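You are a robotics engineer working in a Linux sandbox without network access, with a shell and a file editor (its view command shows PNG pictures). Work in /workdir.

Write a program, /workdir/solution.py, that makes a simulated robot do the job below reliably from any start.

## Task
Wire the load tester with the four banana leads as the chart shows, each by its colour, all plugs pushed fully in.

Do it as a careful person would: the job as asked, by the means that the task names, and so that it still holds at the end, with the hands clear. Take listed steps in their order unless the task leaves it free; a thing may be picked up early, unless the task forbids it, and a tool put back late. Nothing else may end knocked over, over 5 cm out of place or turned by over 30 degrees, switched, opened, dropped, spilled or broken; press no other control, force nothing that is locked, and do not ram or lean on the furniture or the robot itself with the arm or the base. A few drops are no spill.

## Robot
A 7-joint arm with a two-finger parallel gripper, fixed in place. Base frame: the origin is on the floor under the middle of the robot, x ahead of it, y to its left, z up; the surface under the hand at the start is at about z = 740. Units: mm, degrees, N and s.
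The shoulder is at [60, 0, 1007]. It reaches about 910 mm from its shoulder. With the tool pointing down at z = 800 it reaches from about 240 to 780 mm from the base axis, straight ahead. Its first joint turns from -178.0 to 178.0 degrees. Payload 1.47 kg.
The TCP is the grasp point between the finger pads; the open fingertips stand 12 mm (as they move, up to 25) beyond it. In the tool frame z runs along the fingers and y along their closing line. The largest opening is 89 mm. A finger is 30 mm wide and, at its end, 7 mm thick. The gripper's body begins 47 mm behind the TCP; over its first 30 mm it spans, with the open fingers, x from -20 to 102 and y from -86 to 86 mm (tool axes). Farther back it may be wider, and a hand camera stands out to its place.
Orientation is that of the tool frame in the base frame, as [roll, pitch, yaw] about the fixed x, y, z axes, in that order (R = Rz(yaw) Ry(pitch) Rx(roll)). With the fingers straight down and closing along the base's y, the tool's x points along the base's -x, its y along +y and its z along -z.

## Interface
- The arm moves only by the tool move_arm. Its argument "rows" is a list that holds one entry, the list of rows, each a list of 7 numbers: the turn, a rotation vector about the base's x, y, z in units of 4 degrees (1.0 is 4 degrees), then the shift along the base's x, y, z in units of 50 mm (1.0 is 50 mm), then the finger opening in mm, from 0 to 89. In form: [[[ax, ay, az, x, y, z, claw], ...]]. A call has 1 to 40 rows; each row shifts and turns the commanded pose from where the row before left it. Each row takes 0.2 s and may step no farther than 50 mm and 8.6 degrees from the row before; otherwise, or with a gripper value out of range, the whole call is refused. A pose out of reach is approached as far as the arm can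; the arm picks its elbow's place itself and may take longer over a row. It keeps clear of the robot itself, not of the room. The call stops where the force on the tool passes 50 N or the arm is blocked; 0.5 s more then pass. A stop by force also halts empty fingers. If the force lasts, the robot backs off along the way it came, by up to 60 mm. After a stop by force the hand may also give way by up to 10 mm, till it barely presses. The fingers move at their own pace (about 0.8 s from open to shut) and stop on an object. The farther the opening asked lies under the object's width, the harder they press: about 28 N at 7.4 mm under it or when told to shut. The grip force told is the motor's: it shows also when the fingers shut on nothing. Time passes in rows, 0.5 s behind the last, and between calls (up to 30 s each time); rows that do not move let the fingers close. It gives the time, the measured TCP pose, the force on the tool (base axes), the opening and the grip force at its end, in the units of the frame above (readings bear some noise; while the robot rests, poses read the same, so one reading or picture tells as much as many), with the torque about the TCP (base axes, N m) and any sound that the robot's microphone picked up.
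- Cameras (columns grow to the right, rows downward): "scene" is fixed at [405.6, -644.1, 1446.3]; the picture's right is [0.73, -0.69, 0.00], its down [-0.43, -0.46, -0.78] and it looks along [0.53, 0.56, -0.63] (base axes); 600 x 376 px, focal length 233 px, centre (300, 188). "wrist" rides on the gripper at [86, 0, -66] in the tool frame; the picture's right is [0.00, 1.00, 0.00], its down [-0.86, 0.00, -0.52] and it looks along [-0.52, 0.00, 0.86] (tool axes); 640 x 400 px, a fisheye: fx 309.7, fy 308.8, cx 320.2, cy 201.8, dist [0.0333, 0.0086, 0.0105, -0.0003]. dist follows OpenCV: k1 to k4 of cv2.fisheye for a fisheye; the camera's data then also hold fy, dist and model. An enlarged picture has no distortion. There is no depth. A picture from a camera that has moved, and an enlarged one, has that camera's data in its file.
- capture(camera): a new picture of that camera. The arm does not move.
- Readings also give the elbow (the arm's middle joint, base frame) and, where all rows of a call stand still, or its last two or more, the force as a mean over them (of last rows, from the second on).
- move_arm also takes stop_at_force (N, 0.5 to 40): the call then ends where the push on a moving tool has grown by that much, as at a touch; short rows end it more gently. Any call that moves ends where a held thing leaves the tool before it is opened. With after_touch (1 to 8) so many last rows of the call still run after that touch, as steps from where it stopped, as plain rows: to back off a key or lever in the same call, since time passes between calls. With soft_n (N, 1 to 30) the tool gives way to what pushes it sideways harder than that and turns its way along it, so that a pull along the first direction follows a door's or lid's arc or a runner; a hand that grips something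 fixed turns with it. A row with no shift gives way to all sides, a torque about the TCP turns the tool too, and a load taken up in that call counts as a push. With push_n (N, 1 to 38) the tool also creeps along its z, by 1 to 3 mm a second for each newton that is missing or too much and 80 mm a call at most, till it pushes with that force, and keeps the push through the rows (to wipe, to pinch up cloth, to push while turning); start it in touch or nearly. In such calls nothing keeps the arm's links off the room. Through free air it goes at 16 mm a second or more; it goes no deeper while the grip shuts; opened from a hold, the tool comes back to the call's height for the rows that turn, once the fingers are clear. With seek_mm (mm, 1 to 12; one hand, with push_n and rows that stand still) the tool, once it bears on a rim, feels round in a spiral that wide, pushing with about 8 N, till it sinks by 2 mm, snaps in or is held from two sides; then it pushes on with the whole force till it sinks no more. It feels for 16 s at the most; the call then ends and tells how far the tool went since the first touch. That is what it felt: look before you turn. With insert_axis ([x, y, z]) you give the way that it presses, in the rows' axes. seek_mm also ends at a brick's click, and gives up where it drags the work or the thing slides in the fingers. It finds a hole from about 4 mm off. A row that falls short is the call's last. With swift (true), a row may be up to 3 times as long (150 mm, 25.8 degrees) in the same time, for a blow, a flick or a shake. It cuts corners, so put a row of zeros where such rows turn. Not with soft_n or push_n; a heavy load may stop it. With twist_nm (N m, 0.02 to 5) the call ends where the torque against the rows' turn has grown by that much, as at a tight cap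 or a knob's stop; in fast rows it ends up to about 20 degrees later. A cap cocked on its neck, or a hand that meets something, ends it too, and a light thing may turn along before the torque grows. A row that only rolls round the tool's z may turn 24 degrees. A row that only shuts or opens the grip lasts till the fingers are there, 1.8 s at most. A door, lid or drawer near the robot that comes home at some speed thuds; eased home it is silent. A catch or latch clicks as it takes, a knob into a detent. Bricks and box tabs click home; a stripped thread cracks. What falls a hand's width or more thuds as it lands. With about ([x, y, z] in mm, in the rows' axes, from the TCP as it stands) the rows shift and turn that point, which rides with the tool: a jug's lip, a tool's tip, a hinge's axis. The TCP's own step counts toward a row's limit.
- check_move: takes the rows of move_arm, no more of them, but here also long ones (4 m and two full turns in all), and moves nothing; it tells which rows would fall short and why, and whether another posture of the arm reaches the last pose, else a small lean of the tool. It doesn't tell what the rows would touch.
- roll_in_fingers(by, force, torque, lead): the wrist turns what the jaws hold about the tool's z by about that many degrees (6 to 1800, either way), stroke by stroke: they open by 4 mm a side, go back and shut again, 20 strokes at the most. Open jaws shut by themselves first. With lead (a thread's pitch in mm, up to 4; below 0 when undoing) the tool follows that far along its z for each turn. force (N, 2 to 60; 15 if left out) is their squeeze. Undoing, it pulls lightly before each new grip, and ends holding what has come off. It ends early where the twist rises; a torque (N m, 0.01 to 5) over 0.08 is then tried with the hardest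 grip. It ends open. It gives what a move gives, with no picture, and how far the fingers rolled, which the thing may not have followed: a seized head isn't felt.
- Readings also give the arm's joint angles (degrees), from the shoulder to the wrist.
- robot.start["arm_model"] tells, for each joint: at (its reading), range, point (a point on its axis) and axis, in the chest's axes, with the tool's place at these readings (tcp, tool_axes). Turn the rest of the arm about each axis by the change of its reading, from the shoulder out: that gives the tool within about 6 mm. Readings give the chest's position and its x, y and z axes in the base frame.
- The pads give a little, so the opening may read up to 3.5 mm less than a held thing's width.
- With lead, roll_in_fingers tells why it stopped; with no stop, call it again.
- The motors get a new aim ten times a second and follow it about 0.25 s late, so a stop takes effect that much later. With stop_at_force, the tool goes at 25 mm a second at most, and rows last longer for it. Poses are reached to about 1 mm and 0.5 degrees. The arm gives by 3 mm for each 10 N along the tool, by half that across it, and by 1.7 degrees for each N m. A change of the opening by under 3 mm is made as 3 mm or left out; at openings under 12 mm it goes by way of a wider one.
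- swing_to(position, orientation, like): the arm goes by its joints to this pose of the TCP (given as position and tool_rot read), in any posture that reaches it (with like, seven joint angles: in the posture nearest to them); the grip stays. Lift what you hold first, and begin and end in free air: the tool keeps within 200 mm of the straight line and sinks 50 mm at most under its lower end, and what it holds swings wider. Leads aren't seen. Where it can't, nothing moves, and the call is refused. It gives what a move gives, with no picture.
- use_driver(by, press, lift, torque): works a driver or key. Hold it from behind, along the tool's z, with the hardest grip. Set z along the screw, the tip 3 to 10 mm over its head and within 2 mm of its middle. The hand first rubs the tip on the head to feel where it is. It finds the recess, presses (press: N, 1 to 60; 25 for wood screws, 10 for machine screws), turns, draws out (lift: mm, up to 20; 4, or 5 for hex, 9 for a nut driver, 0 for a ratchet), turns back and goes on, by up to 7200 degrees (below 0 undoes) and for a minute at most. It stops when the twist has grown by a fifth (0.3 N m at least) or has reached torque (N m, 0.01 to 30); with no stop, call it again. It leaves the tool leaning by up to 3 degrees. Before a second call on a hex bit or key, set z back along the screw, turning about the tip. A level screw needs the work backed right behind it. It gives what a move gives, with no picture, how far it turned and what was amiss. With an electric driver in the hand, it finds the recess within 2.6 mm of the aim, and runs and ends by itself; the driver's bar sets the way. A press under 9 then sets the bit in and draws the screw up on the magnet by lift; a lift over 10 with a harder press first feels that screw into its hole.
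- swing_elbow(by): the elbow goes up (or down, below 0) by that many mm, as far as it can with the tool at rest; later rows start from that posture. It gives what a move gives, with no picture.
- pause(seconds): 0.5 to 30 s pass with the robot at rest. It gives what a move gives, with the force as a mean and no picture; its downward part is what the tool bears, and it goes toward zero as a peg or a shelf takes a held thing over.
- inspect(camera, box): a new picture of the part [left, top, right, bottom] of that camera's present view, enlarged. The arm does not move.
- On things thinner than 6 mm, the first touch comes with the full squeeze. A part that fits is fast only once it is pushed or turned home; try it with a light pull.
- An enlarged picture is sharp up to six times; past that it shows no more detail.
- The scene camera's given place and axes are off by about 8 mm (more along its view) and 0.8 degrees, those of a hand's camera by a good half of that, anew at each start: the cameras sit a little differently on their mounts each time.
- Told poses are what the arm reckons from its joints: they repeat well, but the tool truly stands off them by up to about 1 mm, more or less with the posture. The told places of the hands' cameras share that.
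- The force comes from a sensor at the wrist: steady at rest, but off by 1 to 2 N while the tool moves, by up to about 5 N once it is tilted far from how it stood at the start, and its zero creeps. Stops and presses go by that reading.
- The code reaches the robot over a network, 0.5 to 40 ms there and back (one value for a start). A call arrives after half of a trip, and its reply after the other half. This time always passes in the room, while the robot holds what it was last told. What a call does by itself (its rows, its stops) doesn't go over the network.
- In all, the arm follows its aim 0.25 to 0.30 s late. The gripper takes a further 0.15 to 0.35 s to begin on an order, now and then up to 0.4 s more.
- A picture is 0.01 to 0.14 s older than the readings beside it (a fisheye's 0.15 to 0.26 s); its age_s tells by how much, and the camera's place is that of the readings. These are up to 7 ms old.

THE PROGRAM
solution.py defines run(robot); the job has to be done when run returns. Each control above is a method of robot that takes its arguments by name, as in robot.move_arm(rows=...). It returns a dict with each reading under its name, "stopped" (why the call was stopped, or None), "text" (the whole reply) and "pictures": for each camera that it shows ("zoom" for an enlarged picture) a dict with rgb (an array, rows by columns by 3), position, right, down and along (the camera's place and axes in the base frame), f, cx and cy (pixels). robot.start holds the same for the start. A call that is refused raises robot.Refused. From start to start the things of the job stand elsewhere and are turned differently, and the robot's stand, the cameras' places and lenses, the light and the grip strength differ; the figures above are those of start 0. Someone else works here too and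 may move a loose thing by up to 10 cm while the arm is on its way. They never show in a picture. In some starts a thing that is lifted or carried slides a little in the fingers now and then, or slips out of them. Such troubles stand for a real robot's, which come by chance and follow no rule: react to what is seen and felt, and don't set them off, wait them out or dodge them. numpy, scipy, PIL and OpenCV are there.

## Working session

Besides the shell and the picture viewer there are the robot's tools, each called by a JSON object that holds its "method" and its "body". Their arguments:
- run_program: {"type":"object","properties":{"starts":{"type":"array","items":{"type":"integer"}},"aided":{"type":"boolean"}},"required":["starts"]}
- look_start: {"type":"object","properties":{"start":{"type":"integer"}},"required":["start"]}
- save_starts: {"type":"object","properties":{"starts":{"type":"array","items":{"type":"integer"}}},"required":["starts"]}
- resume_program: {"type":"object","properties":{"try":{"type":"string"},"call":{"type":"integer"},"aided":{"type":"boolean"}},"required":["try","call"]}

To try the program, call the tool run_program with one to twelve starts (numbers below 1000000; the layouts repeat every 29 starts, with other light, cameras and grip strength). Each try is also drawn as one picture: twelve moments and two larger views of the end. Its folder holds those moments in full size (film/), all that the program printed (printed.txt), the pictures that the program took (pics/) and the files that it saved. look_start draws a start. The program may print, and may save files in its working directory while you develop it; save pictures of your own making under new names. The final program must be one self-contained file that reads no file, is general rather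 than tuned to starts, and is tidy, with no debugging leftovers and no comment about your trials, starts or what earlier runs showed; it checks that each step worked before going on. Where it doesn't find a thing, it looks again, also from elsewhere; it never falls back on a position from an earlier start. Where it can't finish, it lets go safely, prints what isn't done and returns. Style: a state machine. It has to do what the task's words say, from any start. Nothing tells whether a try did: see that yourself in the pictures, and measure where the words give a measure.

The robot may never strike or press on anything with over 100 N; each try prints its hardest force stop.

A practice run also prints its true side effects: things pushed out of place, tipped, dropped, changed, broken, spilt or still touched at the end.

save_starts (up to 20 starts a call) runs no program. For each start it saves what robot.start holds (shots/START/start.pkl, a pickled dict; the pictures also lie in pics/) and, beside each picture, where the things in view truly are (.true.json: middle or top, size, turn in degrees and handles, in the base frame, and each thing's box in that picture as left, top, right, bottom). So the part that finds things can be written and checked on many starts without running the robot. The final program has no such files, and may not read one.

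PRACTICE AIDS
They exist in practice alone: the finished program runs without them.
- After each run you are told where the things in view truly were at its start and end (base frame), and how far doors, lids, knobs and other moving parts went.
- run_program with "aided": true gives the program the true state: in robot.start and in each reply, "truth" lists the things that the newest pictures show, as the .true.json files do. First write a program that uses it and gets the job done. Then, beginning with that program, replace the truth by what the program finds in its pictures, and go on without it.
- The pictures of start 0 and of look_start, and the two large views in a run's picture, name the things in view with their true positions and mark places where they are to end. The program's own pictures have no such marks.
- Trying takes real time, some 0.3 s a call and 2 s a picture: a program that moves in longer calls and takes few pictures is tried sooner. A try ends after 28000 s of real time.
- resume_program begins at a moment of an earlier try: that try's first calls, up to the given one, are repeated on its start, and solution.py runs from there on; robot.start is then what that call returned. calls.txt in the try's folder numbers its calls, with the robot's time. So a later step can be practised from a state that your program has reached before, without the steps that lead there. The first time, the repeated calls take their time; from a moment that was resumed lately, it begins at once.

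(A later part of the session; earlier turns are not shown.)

```bash
cd /workdir && sed -n 1,420p src/f_job.py
```

```text
# ---------------------------------------------------------------- the job

class Job:
    """A state machine: each state does one step, checks it and returns the next state."""

    MAX_PICKS = 40
    LOOKOUTS = ((-120, 0, 260), (-70, 0, 260), (-110, 170, 220), (-110, -170, 220))

    def __init__(self, robot):
        self.robot = robot
        self.arm = Arm(robot)
        self.kinematics = Kinematics(robot.start)
        self.tester = None
        self.sightings = []
        self.wiring = None
        self.filled = set()            # sockets that hold a plug
        self.home = set()              # sockets whose plug was seen fully in
        self.presses = Counter()
        self.failures = Counter()
        self.moved_aside = Counter()
        self.picks = 0
        self.mirages = []              # supposed plugs that a close look did not bear out
        self.towed = []                # places where a cable has been taken
        self.overview = self.cables = None
        self.loose = []
        self.plug = self.socket = self.lane = self.hold = self.hole = self.gap = None
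        self.eye = None                # the camera's place in the tool frame
        self.table_felt = None
        self.aims = 0                  # tries at the present socket with the present hold
        self.rim_hits = 0

    def run(self):
        state = self.find_tester
        try:
            while state:
                trace("==", state.__name__)
                state = state()
        except self.robot.Refused as refusal:
            print("A move was refused:", refusal)
            self.let_go()
        self.report()

    # ---- helpers

    def pose(self, place, height, angle=0.0, lean=0.0):
        """A pose of the TCP at a place (u, v) and a height over the table."""
        return (self.tester.world(*place, self.tester.table + height),
                hand_axes(self.tester.heading + angle, lean))

    def rise(self, height):
        """Goes straight up by feel. A cable that rides up on the fingers is slackened toward the panel."""
        arm = self.arm
        for _ in range(6):
            lift = self.tester.table + height - arm.position[2]
            if lift < 5 or arm.move(arm.position + lift * UP, step=5, stop_at_force=4):
                return
            trace("HOOKED")
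            slack = np.clip(-60 - self.tester.local(arm.position)[0], 0, 25)
            arm.move(arm.position + slack * self.tester.axes[:, 0], step=5, stop_at_force=6)

    def travel(self, place, height, angle=0.0, lean=0.0):
        """Goes to a pose above the tester's height, from wherever the hand is."""
        arm = self.arm
        self.rise(120)
        for _ in range(2):
            arm.move(*self.pose(place, height, angle, lean), opening=READY_OPENING, step=45, rest=2)
            if arm.stopped or arm.on_aim():
                return
            trace("RESYNC")
            arm.aim, arm.aim_axes = arm.position, arm.axes

    def swing_to(self, position, axes):
        """Goes to a pose in the posture that leaves the joints the most play."""
        joints, miss = self.kinematics.posture(position, axes)
        if miss > 2:
            return False
        try:
            self.arm.swing(position, axes, joints)
        except self.robot.Refused:
            return False
        trace("SWING", self.arm.joints)
        return self.arm.move(opening=READY_OPENING, rest=4)

    def tip_pose(self, place, clearance, angle, lean):
        """The pose with the pads' lower ends over a place, their lowest corner a clearance over the table."""
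        cos, sin = direction(lean)
        return self.pose(place - 20 * sin * direction(angle),
                         clearance + FINGER_REACH * cos + FINGER_HALF_WIDTH * sin, angle, lean)

    def has_room(self, place, angle, opening=READY_OPENING):
        """Whether the hand can reach down to the table here, turned so, clear of the tester and its plugs."""
        cos, sin = direction(angle)
        outline = np.array([[21, 56], [3, 57 + 0.45 * opening], [-110, 30]])
        if place[0] + (outline @ [cos, abs(sin)]).max() > -4:
            return False
        x, y, _ = self.tester.world(*place, 0.0) - self.kinematics.point[1]
        wrist_turn = wrap(self.tester.heading - np.degrees(np.arctan2(y, x))) + angle
        return wrist_turn > -13 and angle < 176 and not count_within(
            seated_outlines(self.filled), place - 2 * direction(angle), angle,
            FINGER_HALF_WIDTH + 4.5, opening / 2 + KNUCKLE + 2)

    def lean_to_reach(self, place, height, angle, leans=(5.0, 9.0, 13.0)):
        """The least of the leans at which the arm reaches a pose."""
        return next((lean for lean in leans
                     if self.kinematics.posture(*self.pose(place, height, angle, lean))[1] < 0.5), leans[-1])

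    def easiest_grip(self, plug, spots, effort):
        """The grip with room that is least askew and takes the least further effort; None if there is none.
        Closing fingers turn what lies askew between them."""
        neighbours = np.reshape([other.outline() for other in self.loose
                                 if other.colour != plug.colour or np.linalg.norm(other.place - plug.place) > 9],
                                (-1, 2))
        options = []
        for (along, place, heading), reverse, skew in itertools.product(spots, (False, True), range(-40, 41, 4)):
            grip = Grip(along, place, (heading + 180 * reverse + skew + 90) % 360 - 90,
                        READY_OPENING + 34 * abs(direction(skew)[1]), reverse)
            if self.has_room(place, grip.angle, grip.opening) and not count_within(
                    neighbours, place, grip.angle, FINGER_HALF_WIDTH + 1, grip.opening / 2 + 7):
                options.append((abs(skew) + effort(grip), grip))
        return min(options, key=lambda option: option[0])[1] if options else None

    def plug_grip(self, plug):
        return self.easiest_grip(plug, [(along, plug.point(along), plug.angle) for along in GRASP_SPOTS],
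                                 lambda grip: 36 * grip.reverse + GRASP_SPOTS[grip.along])

    def cable_grip(self, plug):
        """A grip on a plug's cable where no other cable lies under the fingers."""
        spots = list(self.overview.cable(plug)) if self.trust(plug) > 0.6 else []
        dots = np.vstack(list(self.obstacles(self.overview, plug).values()))
        for _, place, _ in spots:
            dots = dots[np.linalg.norm(dots - place, axis=1) > 8]

        def effort(grip):
            hits = count_within(dots, grip.place, grip.angle, FINGER_HALF_WIDTH + 2, grip.opening / 2 + 9)
            tried = sum(np.linalg.norm(grip.place - place) < 15 for place in self.towed)
            return 12 * np.log1p(hits) - 0.3 * grip.along + 0.1 * abs(grip.angle) + 30 * tried

        return self.easiest_grip(plug, spots, effort)

    def touch_down(self, grip, lean):
        """Lowers the open fingers till they touch; tells how high over the table they then stand."""
        arm = self.arm
        above = self.tip_pose(grip.place, 15, grip.angle, lean)
        if np.linalg.norm((arm.position - above[0])[:2]) < 6 and arm.creep(*above, force=8):
            arm.settle(*above)
            for force in (3, 4):
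                arm.move(arm.aim - 20 * UP, step=2, stop_at_force=force)
                if arm.position[2] < above[0][2] - 14:
                    break
        stand = arm.position[2] - above[0][2] + 15
        trace("stand", round(stand, 1))
        arm.move(arm.position + (1.0 if stand < 2.2 else 0.3) * UP)
        return stand

    def drag(self, position):
        """Pulls what is held along the table; if a cable grows taut on the way, eases it again."""
        arm = self.arm
        start = arm.aim
        if not arm.move(position, step=5, stop_at_force=7):
            trace("TAUT")
            way = (start - arm.position) * [1, 1, 0]
            arm.move(arm.position + way * 12 / max(12, np.linalg.norm(way)), step=5, stop_at_force=7)

    def choose(self, loose):
        """Sets the next plug and its socket, or the lane to which it has to make way."""
        colour, lanes = next_lead(loose, self.wiring, self.filled, self.failures)
        empty = [socket for socket, wanted in enumerate(self.wiring) if wanted == colour and socket not in self.filled]
        self.plug, self.socket = first_move([plug for plug in loose if plug.colour == colour], empty)
        self.lane = None
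        middle = np.mean([SOCKET_V[socket] for socket in empty])
        trace("plan", colour, self.socket, [(loose[i].colour, round(loose[i].place[1]), round(v)) for i, v in lanes.items()])
        for i, v in sorted(lanes.items(), key=lambda item: -abs(item[1] - middle)):
            plug = loose[i]
            hemmed = plug.place[0] > -48 and any(abs(v - SOCKET_V[socket]) < LANE + 8 for socket in empty)
            free = abs(v) < MAT_HALF_WIDTH and all(abs(v - SOCKET_V[socket]) > LANE - 8 for socket in self.filled)
            tries = self.moved_aside[plug.colour] + self.failures[plug.colour]
            if (v != plug.place[1] or hemmed) and free and tries < 5:
                self.plug, self.lane = plug, v + 6 * np.sign(v - middle)
                return

    def free_spot(self, here, reverse):
        """Where, and with the hand turned how, the held plug is best laid down."""
        dots = np.vstack(list(self.obstacles(self.overview, self.plug).values()))
        other_end = [SOCKET_V[socket] for socket in self.filled if self.wiring[socket] == self.plug.colour]
        spots = []
        for u, v, angle in itertools.product(range(-170, -79, 15), range(-275, 276, 5), (0, 20, -12)):
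            turned = (angle + 180 * reverse + 90) % 360 - 90
            spot = np.array([u, v], float)
            if np.linalg.norm(spot - here) < 150 and self.has_room(spot, turned) and self.has_room(spot, angle):
                cost = 0.4 * np.linalg.norm(spot - here) + abs(angle)
                cost += 25 * np.log1p(count_within(dots, spot + 8 * direction(angle), angle, 32, 21))
                cost += max(0.0, np.linalg.norm(self.tester.world(u, v, 0.0)) - 720)
                cost += sum(np.interp(abs(v - end), [30, 70, 260, 320], [60, 0, 0, 200]) for end in other_end)
                cost += 0.0 if self.lane is None else 8 * abs(v - self.lane)
                spots.append((cost, u, v, turned))
        _, u, v, turned = min(spots, default=(0, min(here[0], -90), here[1], 175 * reverse))
        trace("SET DOWN", u, v, turned, "" if self.lane is None else "aside")
        return np.array([u, v]), turned

    def obstacles(self, table, plug):
        return {colour: table.obstacles(colour, plug, any(self.wiring[s] == colour for s in self.filled))
                for colour in COLOURS}

    def trust(self, plug):
        """A plug's score, less off the mat, where it may be a seated plug or has misled before; 0 off the bench."""
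        if plug.place[0] < -280 or abs(plug.place[1]) > 385:
            return 0.0
        doubts = [mirage.place for mirage in self.mirages if mirage.colour == plug.colour]
        doubts += [(-20, SOCKET_V[socket]) for socket in self.filled if self.wiring[socket] == plug.colour]
        return (plug.score - 0.15 * (abs(plug.place[1]) > MAT_HALF_WIDTH)
                - 0.25 * sum(np.linalg.norm(plug.place - place) < 18 for place in doubts))

    def likeliest(self, seen, wanted):
        """The most trusted of the plugs seen, each once, and of each colour no more than are wanted."""
        kept = []
        for plug in sorted(seen, key=self.trust, reverse=True):
            alike = [other for other in kept if other.colour == plug.colour]
            distinct = all(np.linalg.norm(plug.point(-4.5) - other.point(-4.5)) > 11 for other in alike)
            if distinct and len(alike) < wanted[plug.colour] and self.trust(plug) > 0.4:
                kept.append(plug)
        return kept

    def holding(self):
        return 9.5 < self.arm.width < 13.5

    def start_over(self):
        """Counts a failed try at the present plug and goes back to the survey with empty fingers."""
        trace("FAILED", self.plug.colour, self.arm.width)
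        self.failures[self.plug.colour] += 1
        self.arm.move(self.arm.position, opening=max(READY_OPENING, self.arm.opening), rest=3)
        return self.survey

    def take_anew(self):
        """Gives up the present hold; what is still in the fingers is laid down, not dropped."""
        if self.arm.width < 1.5:
            return self.start_over()
        self.failures[self.plug.colour] += 1
        return self.set_down

    def aim_tip(self, target):
        """The pose that holds the plug square to the panel with its tip at a point."""
        axes = self.tester.axes @ self.hold.axes.T
        return target - axes @ self.hold.tip(), axes

    def tip_depth(self):
        return self.tester.local(self.arm.position + self.arm.axes @ self.hold.tip())[0]

    def push_step(self, advance, load, axes):
        """One step into the panel that gives way sideways and makes up for the arm's sag."""
        inward = self.tester.axes[:, 0]
        sideways = load - inward * (load @ inward)
        self.arm.move(self.arm.aim + advance * (inward + 0.2 * UP) + 0.3 * sideways,
                      turn_by(0.7 * turn_between(self.arm.axes, axes)) @ self.arm.aim_axes, rest=2)

    def push_home(self, zero, axes, strongest):
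        """Pushes until the plug has snapped in and sits on its stop. Tells "home", "rim" or "short"."""
        inward = self.tester.axes[:, 0]
        outcome, snapped = "short", False
        for _ in range(45):
            load = self.arm.force - zero
            push, depth = -load @ inward, self.tip_depth()
            snapped |= self.arm.snapped
            trace("  push", self.tester.local(self.arm.position + self.arm.axes @ self.hold.tip()).round(1), (load @ self.tester.axes).round(1), "SNAP" * self.arm.snapped)
            if snapped and push > 19 and depth > PIN_LENGTH - 0.7:
                outcome = "home"
            elif push > 7 and depth < 2.5 or push > 18 and depth < 6:
                outcome = "rim"
            if outcome != "short" or push > strongest or depth > PIN_LENGTH + 6:
                break
            self.push_step(2.2 if push < 6 else 1.8, load, axes)
        trace("OUTCOME", self.socket, outcome, round(depth, 1), round(push))
        self.arm.move(self.arm.position + 0.5 * inward, axes, rest=2)
        return outcome

    def release(self):
        self.arm.move(opening=READY_OPENING, rest=3)
        self.arm.move(self.arm.aim + 50 * UP - 8 * self.tester.axes[:, 0], step=5, stop_at_force=8)

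    def let_go(self):
        try:
            self.arm.move(self.arm.position, self.arm.axes, opening=max(READY_OPENING, self.arm.opening), rest=4)
            if self.tester:
                self.rise(200)
        except self.robot.Refused as refusal:
            print("Could not lift the hand:", refusal)

    def report(self):
        if self.wiring is None:
            print("Not done: the " + ("chart could not be read." if self.tester else "tester was not found."))
            return
        for socket, colour in enumerate(self.wiring):
            if socket not in self.home:
                state = "was not seen fully in" if socket in self.filled else "is not plugged in"
                print(f"Not done: the {colour} plug for socket {socket + 1} from the left {state}.")
        if len(self.home) == len(self.wiring):
            print("All eight plugs are fully in.")

    # ---- states

    def find_tester(self):
        """Guesses the tester's place from afar and confirms it from above; looks around if that fails."""
        pictures = self.robot.start["pictures"]
        views = [View(pictures["scene"], on_hand=False), View(pictures["wrist"])]
        tried = []
        for bearing in (45, 0, 90, -45, 135, -90):
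            rough = next(guess for guess in tester_guesses(views)
                         if all(np.linalg.norm(guess.origin - origin) > 30 for origin in tried))
            tried.append(rough.origin)
            if self.swing_to(rough.world(-190.0, 0.0, TABLE_Z + 340), hand_axes(rough.heading, 10)):
                views.append(self.arm.look())
                tester = match_red_sockets(views[-1], rough)
                self.sightings = sight_sockets(views[-1], tester, 7) if tester else []
                if len(self.sightings) >= 5:
                    self.tester = adjust(self.sightings, tester)[0]
                    return self.read_chart
            if self.swing_to(np.r_[420 * direction(bearing), TABLE_Z + 380], hand_axes(bearing + 20, 10)):
                views.append(self.arm.look())
        return None

    def read_chart(self):
        for place, height, lean in (((-100, 0), 300, 39), ((-100, 0), 300, 33), ((-60, 30), 330, 38),
                                    ((-110, -30), 280, 46), ((-70, 0), 320, 28)):
            self.travel(place, height, lean=lean)
            self.wiring = read_wiring(self.arm.look([130, 90, 510, 270]), self.tester)
            if self.wiring:
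                return self.calibrate
        return None

    def calibrate(self):
        """Sights the sockets from several sides, which fixes both the tester and the camera's mount."""
        for place, height, angle, lean in (((-90, 0), 140, 0, 20), ((-60, -20), 135, 0, -8),
                                           ((-60, -20), 135, 70, 0), ((-60, -20), 135, -10, 5)):
            self.travel(place, height, angle, lean)
            self.sightings += sight_sockets(self.arm.look(), self.tester, 7)
            self.tester, self.arm.mount, miss = adjust(self.sightings, self.tester)
            trace("FIT", np.round([*self.tester.origin[:2], self.tester.heading, self.tester.table], 3).tolist(), self.arm.mount.round(3).tolist(), round(miss, 2))
        return self.survey if miss < 1.5 else self.leave

    def survey(self):
        """Finds the loose plugs and picks the one to do next."""
        wanted = Counter(colour for socket, colour in enumerate(self.wiring) if socket not in self.filled)
        self.picks += 1
        if not wanted or self.picks > self.MAX_PICKS:
            return self.verify
        self.home.clear()
        seen, maps = [], []
        for u, v, height in self.LOOKOUTS:
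            self.travel((u, v), height, lean=-10)
            if abs(self.arm.joints[2]) > 35:
                self.swing_to(*self.pose((u, v), height, lean=-10))
            maps.append(TableMap(self.arm.look(), self.tester, (-400, -400), (30, 400), 1.0, dark=0.6))
            seen += [maps[-1].refine(plug) for colour in wanted for plug in maps[-1].plugs(colour)]
            self.loose = self.likeliest(seen, wanted)
            if sum(self.trust(plug) > 0.7 for plug in self.loose) == sum(wanted.values()):
                break
        self.overview = maps[0]
        trace("loose", [(p.colour, p.place.round().tolist(), round(p.angle), round(float(p.score), 2)) for p in self.loose])
        within_reach = [plug for plug in self.loose if self.plug_grip(plug) or self.cable_grip(plug)]
        if not within_reach:
            return self.verify
        self.choose(within_reach)
        return self.look_closely

    def look_closely(self):
        """Confirms and measures the chosen plug from near by, with the cables around it."""
        grip = self.plug_grip(self.plug)
        angle = grip.angle if grip else 0.0
        lean = self.lean_to_reach(self.plug.point(10), 125, angle, (0.0, 4.0, 8.0, 14.0))
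        place = self.plug.place
        for aside in (0, 35, -35):
            spot = self.plug.point(-5) + (15 - 2 * lean) * direction(angle) + aside * direction(angle + 90)
            self.travel(spot, 125, angle, lean)
            table = TableMap(self.arm.look([190, 20, 450, 280]), self.tester, place - 75, place + 75, 0.5)
            near = [plug for plug in table.plugs(self.plug.colour)
                    if np.linalg.norm(plug.place - place) < 25 and plug.score > 0.58]
            if near:
                break
        else:
            self.mirages.append(self.plug)
            return self.start_over()
        self.loose = [plug for plug in self.loose if plug is not self.plug]
        self.plug = table.refine(min(near, key=lambda plug: np.linalg.norm(plug.place - place)))
        trace("plug", self.plug.colour, self.plug.place.round(1), round(self.plug.angle, 1), round(self.plug.score, 2))
        self.cables = np.vstack(list(self.obstacles(table, self.plug).values()))
        stuck = self.failures[self.plug.colour] % 4 == 3
        return self.grasp if self.plug_grip(self.plug) and not stuck else self.tow

    def tow(self):
        """Pulls a hemmed-in or buried plug into the open by its cable."""
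        arm = self.arm
        grip = self.cable_grip(self.plug)
        trace("TOW", grip)
        if grip:
            self.towed.append(grip.place)
            lean = self.lean_to_reach(grip.place, 45, grip.angle)
            self.travel(grip.place, 125, grip.angle, lean)
            arm.move(*self.tip_pose(grip.place, 52, grip.angle, lean), opening=grip.opening)
            if self.touch_down(grip, lean) < 5.5:
                arm.move(opening=0.0, rest=3)
                away = grip.place - self.plug.place
                goal = grip.place + 35 * away / np.linalg.norm(away) - [45 * ramp(grip.place[0], -150, -100), 0]
                goal = np.clip(goal, (-240, -280), (grip.place[0], 280))
                trace("TOW width", arm.width, goal.round())
                self.drag(self.tip_pose(goal, 7, grip.angle, lean)[0])
        return self.start_over()

    def sweep(self, grip, lean):
        """Pushes the cables off a plug with shut fingers that pass just over it. Gives the way they came."""
        arm = self.arm
        offset = landing_offset(self.cables, grip.place, grip.angle,
                                lambda spot: self.has_room(spot, grip.angle, 0.0), self.failures[self.plug.colour])
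        trace("SWEEP", offset.round())
        over_plug = 2 * PLUG_RADIUS + 1.2
        arm.move(*self.tip_pose(grip.place + offset, 60, grip.angle, lean), opening=0.0, rest=3)
        arm.creep(*self.tip_pose(grip.place + offset, over_plug, grip.angle, lean), force=5)
        position, _ = self.tip_pose(grip.place, over_plug, grip.angle, lean)
        arm.move(np.r_[position[:2], arm.position[2]], step=4, stop_at_force=10)
        arm.move(opening=grip.opening, rest=4)
```

```bash
cd /workdir && sed -n 420,610p src/f_job.py; cat src/c_plugs.py
```

```text
        arm.move(opening=grip.opening, rest=4)
        return offset

    def grasp(self):
        """Takes the plug by its body and draws it clear of the cables and plugs above it."""
        arm, plug = self.arm, self.plug
        grip = self.plug_grip(plug)
        lean = self.lean_to_reach(grip.place, 45, grip.angle)
        back = plug.point(PIN_TIP)[0] + 44
        hits = count_within(self.cables, grip.place, grip.angle, FINGER_HALF_WIDTH + 2, grip.opening / 2 + 8)
        trace("grasp at", grip.along, "angle", round(grip.angle), "REVERSE" * grip.reverse, "lean", lean, "opening", round(grip.opening), "hits", hits)
        if hits > 12:
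            offset = self.sweep(grip, lean)
            back = max(back, min(60.0, 25 - min(0.0, offset @ direction(plug.angle)), grip.place[0] + 210))
        else:
            arm.move(*self.tip_pose(grip.place, 52, grip.angle, lean), opening=grip.opening)
        stand = self.touch_down(grip, lean)
        if stand > 5.5:
            return self.start_over()
        arm.move(opening=0.0, rest=3)
        if not (self.holding() or grip.along < BOOT_END and 6 < arm.width < 12):
            return self.start_over()
        self.table_felt = self.tester.table + (stand if stand < 2.2 else 0.0)
        level = turn("z", self.tester.heading + grip.angle + 180 * grip.reverse)
        middle = self.tester.world(*grip.place, self.table_felt + PLUG_RADIUS) - grip.along * level[:, 0]
        self.hold = Hold(arm.axes.T @ (middle - arm.position) * [1, 0, 1], arm.axes.T @ level)
        self.aims = self.rim_hits = 0
        if self.lane is not None:
            self.moved_aside[plug.colour] += 1
        if back > 0:
            way = level[:, 0] + self.tester.axes[:, 0] * (1.0 if abs(plug.angle) < 70 else 3.0)
            self.drag(arm.aim + 8 * UP - back * way / np.linalg.norm(way))
        firm = not grip.reverse and grip.along > BODY_REAR and stand < 2.2 and lean < 10
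        return self.carry if firm and self.lane is None else self.set_down

    def carry(self):
        """Lifts the plug over the others and brings it before its socket."""
        arm = self.arm
        position, axes = self.aim_tip(self.tester.socket(self.socket) - 32 * self.tester.axes[:, 0] + 24 * UP)
        for goal, turned in ((np.r_[arm.aim[:2], position[2]], None), (position, axes)):
            if not (arm.move(goal, turned, step=10, stop_at_force=25) and self.holding()):
                return self.take_anew()
        return self.align

    def align(self):
        """Sees pin and socket in one picture through the gap between the fingers."""
        arm = self.arm
        self.aims += 1
        socket = self.tester.socket(self.socket) + (self.table_felt - self.tester.table) * UP
        for standoff in (16.5, 14.5, 19, 16) if self.aims <= 5 else ():
            arm.move(*self.aim_tip(socket - standoff * self.tester.axes[:, 0]), step=10, rest=2)
            if not self.holding():
                break
            view = arm.look([254, 228, 386, 360])
            hold, clarity = fit_hold(view, arm.position, arm.axes, self.hold)
            hole, roundness = find_socket(view, self.tester, socket, 4, 5.0)
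            trace("ALIGN", self.socket, "tip", self.tester.local(arm.position + arm.axes @ hold.tip()).round(1), "hole", self.tester.local(hole).round(1), round(roundness, 2), "felt z", socket[2].round(1), "hold", hold.middle.round(1))
            if clarity < 0.52:
                continue
            tipped = np.linalg.norm(turn_between(self.hold.axes, hold.axes))
            self.hold = hold
            if not hold.fit_to_plug_in():
                break
            if roundness > 0.5 and tipped < 3:
                self.hole = hole + (0.4, 1.0, -0.4, 0.4, 0.4)[self.rim_hits] * UP
                self.eye = arm.axes.T @ (view.place - arm.position)
                return self.feel
        return self.take_anew()

    def feel(self):
        """Touches the panel above the hole with the pin, as the picture does not tell how far off its tip is."""
        arm = self.arm
        inward = self.tester.axes[:, 0]
        position, axes = self.aim_tip(self.hole - 8 * inward + 9 * UP)
        arm.move(position, axes, step=10, rest=3)
        zero = arm.force
        arm.move(position + 20 * inward, step=1.5, stop_at_force=3)
        arm.move(arm.aim + 0.8 * inward, rest=2)
        while (zero - arm.force) @ inward < 1.5:
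            if self.tip_depth() > 12 or not self.holding() or not arm.move(arm.aim + inward, rest=2):
                arm.move(position, step=5)
                return self.take_anew()
        error = self.tip_depth()
        trace("FEEL", round(error, 1), round((zero - arm.force) @ inward, 1))
        sight = self.hold.tip() - self.eye
        self.hold = Hold(self.hold.middle - sight * error / (inward @ arm.axes @ sight), self.hold.axes)
        arm.move(arm.position - 4 * inward, step=4)
        return self.insert if abs(error) < 3 else self.align

    def insert(self):
        """Leads the pin into the hole and pushes it home."""
        arm = self.arm
        inward = self.tester.axes[:, 0]
        position, axes = self.aim_tip(self.hole - 4 * inward)
        arm.settle(position, axes)
        arm.move(rest=3)
        zero = arm.force
        arm.move(arm.aim + 9 * inward, step=1.5, stop_at_force=3)
        if self.rim_hits >= 2 and self.tip_depth() < 2.5:
            arm.move(rest=3, push_n=5, seek_mm=4, insert_axis=inward.tolist())
            arm.move(axes=axes)
        arm.move(rest=2)
        outcome = self.push_home(zero, axes, strongest=34) if self.holding() else "rim"
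        if outcome == "rim":
            self.rim_hits += 1
            arm.move(arm.aim - 10 * inward, step=4)
            return self.align
        self.release()
        self.filled.add(self.socket)
        return self.survey if outcome == "home" else self.check_seat

    def set_down(self):
        """Lays a plug that is in the way, or badly held, on a free spot with its pin toward the panel."""
        arm = self.arm
        reverse = self.hold.axes[0, 0] > 0
        here = self.tester.local(arm.position)[:2]
        spot, turned = self.free_spot(here, reverse)
        lean = np.clip(np.degrees(np.arcsin(self.hold.axes[2, 0])) * (-1 if reverse else 1), 0, 13)
        if here[0] > -60:
            arm.move(arm.aim - 10 * self.tester.axes[:, 0], step=10)
        clearance = 55 if self.lane is None else 20
        self.rise(clearance + FINGER_REACH)
        arm.move(*self.tip_pose(spot, clearance, turned, lean), step=10, stop_at_force=10)
        low = self.tip_pose(spot, 1.0, turned, lean)[0]
        arm.creep(np.r_[arm.aim[:2], low[2]], arm.aim_axes, force=3, step=4)
        arm.move(arm.position + UP, opening=READY_OPENING, rest=4)
        return self.survey

    def seat_gaps(self, sockets):
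        """How far the plugs in neighbouring sockets stand out, seen from above."""
        v = np.mean([SOCKET_V[socket] for socket in sockets])
        self.travel((-25, v), 140, lean=3)
        view = self.arm.look([225, 60, 415, 250])
        table = TableMap(view, self.tester, (-75, v - 55), (0, v + 55), 0.25, SOCKET_HEIGHT)
        return {socket: table.seat_gap(self.wiring[socket], socket) for socket in sockets}

    def needs_press(self, socket, gap, doubted=False):
        """Books a socket as home or empty; tells whether its plug needs a further push."""
        pressed = self.presses[socket]
        if gap is None:
            self.filled.discard(socket)
        elif gap < (2.2 if pressed else 1.0) and (pressed or not doubted):
            self.home.add(socket)
        elif pressed < 3:
            self.socket, self.gap = socket, gap
            return True
        return False

    def check_seat(self):
        gap = self.seat_gaps([self.socket])[self.socket]
        return self.press_home if self.needs_press(self.socket, gap, doubted=True) else self.survey

    def press_home(self):
        """Sets the fingers around the plug's boot, so that they push on its shoulder and cannot slide."""
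        arm = self.arm
        self.presses[self.socket] += 1
        level = hand_axes(0, 5).T
        self.hold = Hold(level @ [FINGER_HALF_WIDTH - BODY_REAR, 0, 0] + [0, 0, 17], level)
        depth = PIN_LENGTH - self.gap - 3
        position, axes = self.aim_tip(self.tester.socket(self.socket) + depth * self.tester.axes[:, 0])
        arm.move(position + 30 * UP, axes)
        if arm.creep(position, axes, force=6):
            arm.settle(position, axes)
            arm.move(rest=3)
            zero = arm.force
            arm.move(opening=7.5, rest=3)
            trace("PRESS width", arm.width)
            self.push_home(zero, axes, strongest=28 + 6 * min(self.presses[self.socket], 2))
        self.release()
        return self.check_seat

    def verify(self):
        """Looks once more at every plug that has not been seen home since the hand was last among the leads."""
        count = len(self.filled)
        for module in range(len(MODULE_V)):
            sockets = [socket for socket in (2 * module, 2 * module + 1) if socket in self.filled - self.home]
            for socket, gap in (self.seat_gaps(sockets) if sockets else {}).items():
                if self.needs_press(socket, gap):
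                    return self.press_home
        return self.survey if len(self.filled) < count else self.leave

    def leave(self):
        self.travel((-130, 0), 270)
        return None


def run(robot):
    Job(robot).run()


# ---------------------------------------------------------------- seeing the leads

@dataclass
class Plug:
    """A plug on the table: its middle (u, v) and where its pin points, 0 being at the panel."""
    colour: str
    place: np.ndarray
    angle: float
    score: float

    def point(self, along, across=0.0):
        return self.place + along * direction(self.angle) + across * direction(self.angle + 90)

    def outline(self):
        return np.array([self.point(along, side * half) for side in (-1, 1)
                         for along, half in ((BOOT_END, 3), (BODY_REAR, 6), (-5, 6), (BODY_FRONT, 6), (PIN_TIP, 2))])


def offsets(points, place, angle):
    return (points - place) @ direction(angle), (points - place) @ direction(angle + 90)


def count_within(points, place, angle, half_length, half_width):
    along, across = offsets(points, place, angle)
    return np.count_nonzero((np.abs(along) < half_length) & (np.abs(across) < half_width))


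def strip(along, across):
    """Sample points of a rectangle beside a plug's axis and of its mirror image."""
    grid = np.stack(np.meshgrid(np.linspace(*along), np.linspace(*across)), -1).reshape(-1, 2)
    return np.vstack([grid, grid * [1, -1]])


class TableMap:
    """The leads as seen from straight above, drawn at a height over the table. On the mat, whatever has less than
    the share `dark` of its brightness counts as black."""

    BODY = strip((-18, 9, 10), (1.3, 4.2, 2))
    BOOT = strip((-27, -22, 3), (0.6, 1.6, 2))
    FLANKS = strip((-28, 12, 11), (8.5, 10.5, 2))
    AHEAD = strip((16, 24, 4), (1.3, 4.2, 2))
    CABLE = strip((-22, -6, 9), (0.3, 1.0, 2))
    BESIDE_CABLE = strip((-22, -6, 9), (5.0, 7.0, 2))
    RIM = np.vstack([strip((-19, 10, 20), (4.4, 5.6, 3)), strip((7.5, 11, 6), (0.5, 4, 4)),
                     strip((-20, -16.5, 6), (4.6, 5.6, 3))])
    HALO = np.vstack([strip((-19, 10, 20), (6.4, 7.6, 3)), strip((12.5, 16, 6), (0.5, 4, 4)),
                      strip((-25, -21.5, 6), (4.6, 5.6, 3))])

    def __init__(self, view, tester, low, high, cell, height=PLUG_RADIUS, dark=0.5):
        self.low, self.cell = np.array(low, float), cell
        self.camera = tester.local(view.place) - (tester.table + height) * UP
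        u, v = np.meshgrid(*(np.arange(a, b, cell) for a, b in zip(low, high)), indexing="ij")
        points = tester.world(u, v, tester.table + height)
        self.shown = view.shows(points) & ((u < -8) | (np.abs(v) > 240))
        self.rgb = view.sample(points) + 1
        mat = np.median(self.rgb[self.shown], axis=0) if self.shown.any() else np.full(3, 128.0)
        light = np.where(self.shown, (self.rgb / mat).mean(2), 1.0).astype(np.float32)
        small = cv2.resize(light, None, fx=cell / 4, fy=cell / 4, interpolation=cv2.INTER_AREA)
        around = cv2.resize(ndimage.percentile_filter(small, 65, size=11), light.shape[::-1])
        along_panel = cv2.resize(ndimage.percentile_filter(small, 65, size=(1, 21)), light.shape[::-1])
        light = np.where(u > -40, np.minimum(around, along_panel), around)
        shares = colour_shares(self.rgb / mat / np.clip(light, 0.4, 1.5)[..., None],
                               np.where(np.abs(v) < MAT_HALF_WIDTH, dark, 0.5))
        self.leads = {colour: self.thin_parts(share * self.shown) for colour, share in shares.items()}
        self.any_lead = np.minimum(sum(self.leads.values()), 1)
        self.bridged = {colour: np.maximum(own, 0.6 * self.any_lead) for colour, own in self.leads.items()}

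    def thin_parts(self, share):
        """Drops specks and things far too broad for a lead."""
        broad = ndimage.uniform_filter(share, int(36 / self.cell), mode="nearest") > 0.8
        blobs, _ = ndimage.label(share > 0.3)
        keep = np.bincount(blobs.ravel()) * self.cell ** 2 > 20
        return share * keep[blobs] * ~ndimage.maximum_filter(broad, int(44 / self.cell))

    def read(self, image, places):
        return ndimage.map_coordinates(image, np.moveaxis((places - self.low) / self.cell, -1, 0), order=1)

    def cover(self, image, shape, poses):
        """The mean of an image over a shape laid at each pose (u, v, angle)."""
        cos, sin = direction(poses[..., 2:])
        return self.read(image, np.stack([poses[..., :1] + shape[:, 0] * cos - shape[:, 1] * sin,
                                          poses[..., 1:2] + shape[:, 0] * sin + shape[:, 1] * cos], -1)).mean(-1)

    def follow(self, colour, place, angle):
        """How clearly a cable comes up to a place from about an angle, and the angle that fits best."""
        poses = np.array([[*place, angle + bend] for bend in range(-45, 46, 3)])
        fits = (self.cover(self.bridged[colour], self.CABLE, poses)
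                - self.cover(self.leads[colour], self.BESIDE_CABLE, poses))
        return fits.max(), poses[fits.argmax(), 2]

    def cable(self, plug):
        """Spots along a plug's cable: how far behind its middle, where, and the cable's angle there."""
        place, angle = plug.point(BOOT_END + 3), plug.angle
        for along in np.arange(BOOT_END - 7, -170, -10):
            clarity, angle = self.follow(plug.colour, place, angle)
            if clarity < 0.3:
                return
            place = place - 10 * direction(angle)
            yield along, place, angle

    def plugs(self, colour):
        """Everything that looks like a lying plug of this colour, the clearest first."""
        own, filled = self.leads[colour], self.bridged[colour]
        thick = cv2.GaussianBlur(own, (0, 0), 4 / self.cell)
        peaks = np.argwhere((thick > 0.55) & (thick == ndimage.maximum_filter(thick, size=int(9 / self.cell))))
        angle, slide, side = np.meshgrid(np.arange(-180, 180, 6.0), np.arange(-10, 20, 2.0), [-2.0, 0.0, 2.0])
        shifts = np.moveaxis(slide * direction(angle) + side * direction(angle + 90), 0, -1)
        found = []
        for peak in peaks[np.argsort(-thick[tuple(peaks.T)])]:
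            seed = self.low + peak * self.cell
            poses = np.concatenate([seed + shifts, angle[..., None]], -1).reshape(-1, 3)
            score = (self.cover(filled, self.BODY, poses) - 0.5 * self.cover(own, self.FLANKS, poses)
                     + 0.2 * (self.cover(filled, self.BOOT, poses) - 1) - 0.25 * self.cover(own, self.AHEAD, poses))
            best = poses[score.argmax()]
            plug = Plug(colour, best[:2], best[2], score.max())
            hidden = 1 - self.cover(self.shown.astype(float), self.FLANKS, best)
            plug.score -= 0.3 * ramp(len(list(self.cable(plug))), 4, 0) + 0.5 * hidden
            found.append(plug)
        plugs = []
        for plug in sorted(found, key=lambda plug: -plug.score):
            if plug.score > 0.5 and all(np.linalg.norm(plug.point(-4.5) - kept.point(-4.5)) > 11 for kept in plugs):
                plugs.append(plug)
        return plugs

    def refine(self, plug):
        """The plug's pose fitted to its outline."""
        outline = cv2.GaussianBlur(self.leads[plug.colour], (0, 0), 0.5 / self.cell)
        start = np.r_[plug.place, plug.angle]
        fit = minimize(lambda pose: self.cover(outline, self.HALO, pose) - self.cover(outline, self.RIM, pose),
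                       start, method="Nelder-Mead",
                       options={"initial_simplex": np.vstack([start, start + np.diag([1.0, 1.0, 3.0])]),
                                "xatol": 0.02, "fatol": 1e-4})
        return Plug(plug.colour, fit.x[:2], wrap(fit.x[2]), plug.score)

    def obstacles(self, colour, plug, raised):
        """Where the lead of a colour may be, leaving out `plug` itself. Its height is not seen, so each dot gives
        several places along its line of sight; a `raised` lead hangs from a socket."""
        dots = self.low + self.cell * np.argwhere(self.leads[colour] > 0.5)
        along, across = offsets(dots, plug.place, plug.angle)
        beside = (along > -45) & (along < 17) & (np.abs(across) < 11.5)
        if colour == plug.colour:
            dots = dots[~beside]
        elif colour == "black":
            dots = dots[~(beside & ((np.abs(across) > 4) | (along < BODY_REAR) | (along > BODY_FRONT)))]
        lowest = np.interp(dots[:, :1], [-130, -50], [-4, 25 if raised else -4])
        highest = np.interp(dots[:, :1], [-230, -90], [6, 36 if raised else 6])
        return np.vstack([dots - (dots - self.camera[:2]) * height / self.camera[2]
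                          for height in np.linspace(lowest, highest, 3)])

    def seat_gap(self, colour, socket):
        """How far the plug in a socket stands out, from where its shoulder is; None if no plug is there."""
        middles = SOCKET_V[socket] + np.arange(-4, 4.1, 0.25)
        poses = np.c_[np.full_like(middles, -22.0), middles, np.zeros_like(middles)]
        own = self.leads[colour]
        body = self.cover(own, strip((-6, 6, 7), (2.5, 5.5, 4)), poses)
        middle = middles[np.argmax(body - self.cover(own, strip((-6, 6, 7), (6.5, 9.5, 4)), poses))]
        if body.max() < 0.4:
            return None
        gaps = np.arange(-3, 18, 0.25)
        edge = np.c_[np.linspace(0.25, 5, 10), np.zeros(10)]
        steps = []
        for side in (-4.7, 4.7):
            poses = np.c_[BODY_REAR - BODY_FRONT - gaps, np.full_like(gaps, middle + side), np.zeros_like(gaps)]
            step = self.cover(self.any_lead, edge, poses) - self.cover(self.any_lead, -edge, poses)
            steps.append((step.max(), gaps[step.argmax()]))
        trace("seat", socket, colour, "body", body.max().round(2), "side", middle - SOCKET_V[socket], np.round(steps, 2).tolist())
        clear = [gap for step, gap in steps if step > 0.6] or [max(steps)[1]]
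        return np.mean(clear) if np.ptp(clear) < 2 else min(clear)
```

```bash
cd /workdir && cat src/d_held.py; cat sm.py seq.py ed.py; python3 sm.py runs/021_start13
```

```text
# ---------------------------------------------------------------- seeing the plug in the fingers

def plug_edges():
    """Edges of a plug that show from above and behind, as points (along, across, up) just inside and outside."""
    inner, outer, weights = [], [], []

    def add(along, radius, around, weight, axial=0.0):
        along, radius, around = np.broadcast_arrays(along, radius, np.radians(around))
        for side in (-1, 1):
            for points, grow in ((inner, -0.35), (outer, 0.35)):
                reach = radius + grow
                points.extend(np.c_[along + grow * axial, side * reach * np.sin(around), reach * np.cos(around)])
            weights.extend([weight / len(along) / 2] * len(along))

    add(np.linspace(21.5, 25.5, 4), 2.0, 90.0, 1.0)
    add(np.array([28.2, 28.1, 27.3]), np.array([0.9, 1.0, 1.5]), np.array([15.0, 50.0, 65.0]), 1.5, axial=1.0)
    add(10.3, PLUG_RADIUS, np.linspace(8, 56, 5), 2.0)
    add(-19.0, PLUG_RADIUS, np.linspace(8, 56, 5), 1.0)
    add(-19.3, 5.8, np.linspace(122, 138, 3), 1.0)
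    add(np.linspace(-27.5, -25, 3), np.linspace(2.7, 3.1, 3), 100.0, 0.7)
    add(BOOT_END, 2.55, np.linspace(112, 128, 2), 0.5)
    return np.array(inner), np.array(outer), np.array(weights) / sum(weights)


@dataclass
class Hold:
    """A plug in the fingers: its middle and its axes (along, across, up) in the tool frame."""
    middle: np.ndarray
    axes: np.ndarray

    def tip(self):
        return self.middle + PIN_TIP * self.axes[:, 0]

    def fit_to_plug_in(self):
        """Whether the hand need not lean much, and the fingers hold enough of the body yet stay off the panel."""
        lean = np.degrees(np.arcsin(self.axes[2, 0]))
        ahead = (self.middle - [0, 0, 20]) @ self.axes[:, 0]
        trace("lean", round(lean, 1), "front", round(ahead, 1))
        return -5 < lean < 19 and 5.5 < ahead < 24

    def moved(self, slide, side, pitch):
        """The hold after the plug slid along its axis and tipped its pin up about the fingers' middle."""
        pivot = self.middle - self.axes[:, 0] * self.middle[0] / self.axes[0, 0]
        axes = self.axes @ turn("y", -pitch)
        return Hold(pivot + axes @ (self.axes.T @ (self.middle - pivot) + [slide, side, 0.0]), axes)


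def fit_hold(view, position, axes, expected):
    """How the plug sits in the fingers, and how well its edges were seen (0 to 1)."""
    inner, outer, weights = plug_edges()
    image = cv2.GaussianBlur(np.sqrt(view.rgb.astype(np.float32)), (0, 0), 1.5)

    def clarity(changes):
        holds = [expected.moved(*change) for change in changes]
        middles = position + np.array([hold.middle for hold in holds]) @ axes.T
        frames = np.array([hold.axes.T for hold in holds]) @ axes.T
        inside, outside = (view.sample(middles[:, None] + points @ frames, image) for points in (inner, outer))
        return np.tanh(np.linalg.norm(inside - outside, axis=2) / 2.5) @ weights

    def merit(changes):
        changes = np.atleast_2d(changes)
        return clarity(changes) - 0.005 * np.abs(changes[:, 0]) - 0.004 * np.abs(changes[:, 2])

    grid = np.array(list(itertools.product(np.arange(-12, 12.1, 0.75), np.arange(-2.5, 2.6, 0.5),
                                           np.arange(-15, 15.1, 1.5))))
    start = grid[merit(grid).argmax()]
    fit = minimize(lambda change: -merit(change)[0], start, method="Nelder-Mead",
                   options={"initial_simplex": np.vstack([start, start + np.diag([0.5, 0.3, 1.0])]),
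                            "xatol": 0.03, "fatol": 1e-4})
    trace("hold slide/side/pitch", fit.x.round(2), clarity([fit.x])[0].round(2))
    return expected.moved(*fit.x), clarity([fit.x])[0]
import sys,re
for r in sys.argv[1:]:
    print('---',r.split('/')[-1]);line='';seats=[]
    for l in open(r+'/log.txt'):
        w=l.split()
        if l.startswith('plug ') and line: print(line);line=''
        n=lambda s:re.findall(r'-?\d+\.?\d*',s)
        if l.startswith('plug '): a=n(l);line+='%s(%.0f,%.0f)%.0f° '%(w[1][:3],*map(float,a[:3]))
        elif l.startswith('grasp at'):
            a=n(l);line+=('@%s '%a[0] if a[0]!='-11.5' else '')+('REV ' if 'REV' in l else '')+('L%s '%a[2] if a[2]!='5.0' else '')+('o%s '%a[3] if a[3]!='20' else '')
        elif l.startswith('SWEEP'): line+='sw(%s) '%','.join(x.rstrip('.') for x in n(l))
        elif l.startswith('stand'): line+='s%s '%w[1]
        elif l.startswith('hold'): a=n(l);line+='h[%.1f %.1f %.0f]%s '%(*map(float,a[:3]),a[3])
        elif l.startswith('FEEL'): line+='f%s '%w[1]
        elif l.startswith('OUTCOME'): line+='>%s '%' '.join(w[1:])
        elif l.startswith('TOW Grip'): a=n(l.replace('float64',''));line+='TOW@%s(%.0f,%.0f) '%(a[0],float(a[1]),float(a[2]))
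        elif l.startswith('   move') and state=='carry' and 'stopped' in l: line+='CARRYSTOP '
        elif l.startswith('=='): state=w[1]
        elif l.startswith(('FAILED','SET DOWN','PRESS','TOW','HOOKED','RESYNC','TAUT')): line+=re.sub(r'np.float64|array|\s+',' ',l.strip())[:110]+' '
        elif l.startswith('seat'): a=n(l);seats.append('%s:%s/%s'%(a[0],a[4],a[6]))
        elif l.startswith('  push') and 'SNAP' in l: line+='snap '
        elif l.startswith('   move') and 'stopped' in l and 'changed by as much' not in l: line+='STOP{%s} '%l[l.index('stopped')+8:].strip()[:50]
    print(line);print('seats',' '.join(seats))
from dev import *
import sys
r=sys.argv[1];t,mount=fit_of(r);F=overviews(r);print(len(F))
v0,v1=map(int,sys.argv[2].split(','));ims=[]
for k in map(int,sys.argv[3:]):
    m=TableMap(View(pic(F[k]),mount),t,(-290,v0),(40,v1),1.0)
    im=(255*(np.clip(m.rgb[::-1,::-1,::-1],0,255)/255)**.8).astype(np.uint8).copy()
    cv2.putText(im,str(k),(5,320),0,.6,(255,255,255),1);ims.append(im)
cv2.imwrite('v/x.png',tile(ims,max(1,1400//(v1-v0))))
def sub(p,old,new):
    s=open(p).read(); assert s.count(old)==1,(p,old,s.count(old)); open(p,'w').write(s.replace(old,new))
def between(p,a,b,new):
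    s=open(p).read(); assert s.count(a)==1,(p,a,s.count(a)); i=s.index(a); j=s.index(b,i); open(p,'w').write(s[:i]+new+s[j:])
A,B,C,D,E,F=['src/'+n+'.py' for n in 'a_base b_tester c_plugs d_held e_plan f_job'.split()]
--- 021_start13
bla(-78,-58)-1° s-0.4 SET DOWN -95 -10 0 aside 
bla(-80,-110)-1° s-0.2 SET DOWN -95 -45 0 aside 
blu(-74,233)18° s-0.4 h[-0.8 1.5 1]0.9 f1.5 snap >5 home 17.1 27 
blu(-56,172)29° s-0.4 h[-1.3 1.1 0]0.91 f1.0 snap >6 home 17.1 22 
red(-80,39)50° TOW@-105.0(-142,-46) s1.8 TOW width 3.2 [-170. -74.] FAILED red 3.2 
red(-113,16)62° TOW@-125.0(-168,-96) s-0.4 TOW width 2.9 [-183. -128.] FAILED red 2.9 
red(-151,2)86° TOW@-115.0(-169,-112) s0.9 TOW width 3.2 [-175. -146.] FAILED red 3.2 
bla(-93,-25)31° sw(0,0) s10.9 FAILED black 20.0 
bla(-92,-26)29° TOW@-135.0(-214,-82) s-0.5 TOW width 2.4 [-240. -97.] FAILED black 2.4 
bla(-93,-31)28° sw(1,23) s9.6 FAILED black 20.0 
red(-158,-24)62° TOW@-115.0(-166,-135) s-0.9 TOW width 3.2 [-168. -170.] FAILED red 3.2 
red(-152,-42)107° TOW@-65.0(-135,-105) s-0.2 TOW width 3.2 [-140. -139.] FAILED red 3.2 
bla(-103,-62)23° TOW@-135.0(-234,-86) s-0.3 TOW width 2.4 [-240. -92.] FAILED black 2.4 
bla(-108,-66)16° sw(7,19) s10.9 FAILED black 20.0 
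bla(-107,-67)16° TOW@-145.0(-250,-88) s-0.4 TOW width 2.4 [-250. -93.] FAILED black 2.4 
red(-183,-58)105° TOW@-75.0(-165,-131) s-0.3 TOW width 2.9 [-165. -165.] FAILED red 2.9 
bla(-113,-68)40° sw(0,0) s10.9 FAILED black 20.0 
red(-179,-86)112° TOW@-65.0(-156,-147) s-0.4 TOW width 3.2 [-156. -180.] FAILED red 3.2 
bla(-114,-71)47° TOW@-145.0(-236,-138) s-0.2 TOW width 1.9 [-240. -155.] FAILED black 1.9 
red(-171,-100)130° TOW@-55.0(-135,-142) s-0.2 TOW width 2.9 [-135. -168.] FAILED red 2.9 
bla(-118,-80)38° sw(-15,19) s10.4 FAILED black 20.0 FAILED red 20.0 
bla(-117,-81)37° TOW@-125.0(-205,-167) s-0.3 TOW width 2.4 [-230. -191.] FAILED black 2.4 FAILED red 20.3 
bla(-118,-80)37° TOW@-145.0(-243,-151) s-0.4 TOW width 1.9 [-243. -169.] FAILED black 1.9 
red(-172,-124)143° @-34.0 o32 sw(-24,-30) s2.7 SET DOWN -170 -235 0 
red(-132,-232)-28° sw(-32,-10) s6.3 FAILED red 20.0 
bla(-125,-86)46° TOW@-115.0(-221,-148) s-0.4 TOW width 2.4 [-240. -167.] FAILED black 2.4 
red(-121,-214)-35° TOW@-55.0(-169,-190) s-0.0 TOW width 3.2 [-200. -174.] FAILED red 3.2 
bla(-146,-102)36° @-34.0 sw(7,10) s3.0 FAILED black 0.0 
red(-145,-197)-28° sw(-11,6) s3.2 SET DOWN -170 -235 0 
red(-161,-229)-9° sw(-2,-12) s2.5 SET DOWN -170 -265 0 
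red(-160,-261)-0° sw(0,0) s2.9 SET DOWN -170 -265 0 
red(-163,-257)8° sw(3,-20) s2.3 SET DOWN -170 -265 0 
red(-160,-264)1° sw(0,0) s2.7 SET DOWN -170 -265 0 
red(-164,-259)10° sw(23,8) s3.2 SET DOWN -170 -265 0 
red(-167,-260)6° sw(23,7) s2.4 SET DOWN -170 -265 0 
red(-161,-257)9° sw(23,8) s2.1 h[-1.4 0.9 -5]0.78 h[0.1 0.3 0]0.91 f1.7 snap >2 home 19.3 19 FAILED red 20.8 FAILED red 20.8 
seats 2:-0.25/-0.75 5:0.25/0.25 6:0.75/0.75
```

```bash
cd /workdir && python3 seq.py runs/021_start13 -270,270 0 2 3 4 5 6 7 8 && grep -n "^loose\|^plan" runs/021_start13/log.txt | head -20
```

```text
138
46:loose [('red', [-64.0, 69.0], -19, 1.0), ('yellow', [-50.0, -207.0], 1, 1.0), ('yellow', [-48.0, -259.0], 1, 1.0), ('red', [-69.0, 20.0], -23, 0.99), ('blue', [-76.0, 233.0], 19, 0.99), ('black', [-81.0, -110.0], -2, 0.99), ('black', [-80.0, -58.0], -1, 0.99), ('blue', [-60.0, 184.0], 17, 0.98)]
47:plan blue 5 [('red', 69, 69), ('yellow', -207, -207), ('yellow', -259, -259), ('red', 20, 20), ('black', -110, -52), ('black', -58, -16)]
72:loose [('red', [-64.0, 69.0], -19, 1.0), ('black', [-82.0, -110.0], -2, 1.0), ('yellow', [-50.0, -207.0], 1, 0.99), ('black', [-85.0, -10.0], 5, 0.99), ('blue', [-76.0, 233.0], 19, 0.99), ('red', [-69.0, 20.0], -23, 0.99), ('blue', [-60.0, 184.0], 18, 0.98), ('yellow', [-48.0, -259.0], 0, 0.92)]
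73:plan blue 5 [('red', 69, 69), ('black', -110, -52), ('yellow', -207, -207), ('black', -10, -10), ('red', 20, 20), ('yellow', -259, -259)]
95:loose [('yellow', [-48.0, -259.0], 1, 1.0), ('red', [-64.0, 69.0], -18, 1.0), ('yellow', [-50.0, -207.0], 1, 1.0), ('black', [-86.0, -9.0], 8, 0.99), ('red', [-68.0, 20.0], -23, 0.99), ('blue', [-76.0, 233.0], 19, 0.99), ('blue', [-60.0, 184.0], 18, 0.98), ('black', [-84.0, -43.0], 9, 0.97)]
96:plan blue 5 [('yellow', -259, -259), ('red', 69, 69), ('yellow', -207, -207), ('black', -9, -9), ('red', 20, 20), ('black', -43, -43)]
168:loose [('yellow', [-50.0, -207.0], 0, 1.0), ('black', [-86.0, -10.0], 8, 1.0), ('red', [-69.0, 20.0], -23, 0.99), ('blue', [-57.0, 171.0], 30, 0.98), ('red', [-59.0, 66.0], -16, 0.98), ('yellow', [-48.0, -259.0], 0, 0.92), ('black', [-85.0, -43.0], 11, 0.88)]
169:plan blue 6 [('yellow', -207, -207), ('black', -10, -10), ('red', 20, 20), ('red', 66, 66), ('yellow', -259, -259), ('black', -43, -43)]
242:loose [('red', [-65.0, 12.0], 18, 1.0), ('yellow', [-50.0, -207.0], 1, 1.0), ('black', [-84.0, -43.0], 11, 0.99), ('red', [-82.0, 38.0], 50, 0.99), ('black', [-86.0, -9.0], 8, 0.98), ('yellow', [-48.0, -259.0], 0, 0.84)]
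243:plan red 1 [('yellow', -207, -207), ('black', -43, -43), ('black', -9, -9), ('yellow', -259, -259)]
268:loose [('yellow', [-50.0, -207.0], 1, 1.0), ('red', [-90.0, 8.0], 35, 0.96), ('red', [-115.0, 14.0], 62, 0.93), ('yellow', [-48.0, -259.0], 1, 0.84), ('black', [-92.0, -31.0], 26, 0.83), ('black', [-88.0, -13.0], 12, 0.71)]
269:plan red 1 [('yellow', -207, -207), ('yellow', -259, -259), ('black', -31, -31), ('black', -13, -13)]
298:loose [('red', [-128.0, -2.0], 74, 1.0), ('yellow', [-48.0, -259.0], 1, 1.0), ('red', [-151.0, 0.0], 86, 1.0), ('yellow', [-50.0, -207.0], 2, 1.0), ('black', [-86.0, -22.0], 48, 0.75), ('black', [-265.0, -297.0], -177, 0.73)]
299:plan red 1 [('yellow', -259, -259), ('yellow', -207, -207), ('black', -22, -22), ('black', -297, -297)]
330:loose [('yellow', [-48.0, -259.0], 2, 1.0), ('yellow', [-49.0, -207.0], 1, 1.0), ('red', [-156.0, -32.0], 82, 0.92), ('red', [-141.0, -21.0], 93, 0.91), ('black', [-88.0, -41.0], 18, 0.82), ('black', [-145.0, -55.0], -164, 0.7)]
331:plan black 4 [('yellow', -259, -259), ('yellow', -207, -207), ('red', -32, -100), ('red', -21, -64)]
359:loose [('yellow', [-48.0, -259.0], 1, 1.0), ('yellow', [-50.0, -207.0], 1, 0.99), ('red', [-155.0, -32.0], 85, 0.88), ('red', [-141.0, -21.0], 93, 0.88), ('black', [-88.0, -42.0], 16, 0.81), ('black', [-139.0, -50.0], -167, 0.81)]
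360:plan black 4 [('yellow', -259, -259), ('yellow', -207, -207), ('red', -32, -100), ('red', -21, -64)]
393:loose [('yellow', [-48.0, -259.0], 1, 1.0), ('yellow', [-49.0, -207.0], 1, 1.0), ('black', [-95.0, -32.0], 21, 0.92), ('red', [-157.0, -26.0], 68, 0.76), ('black', [-265.0, -297.0], -178, 0.74)]
394:plan black 4 [('yellow', -259, -259), ('yellow', -207, -207), ('red', -26, -64)]
```

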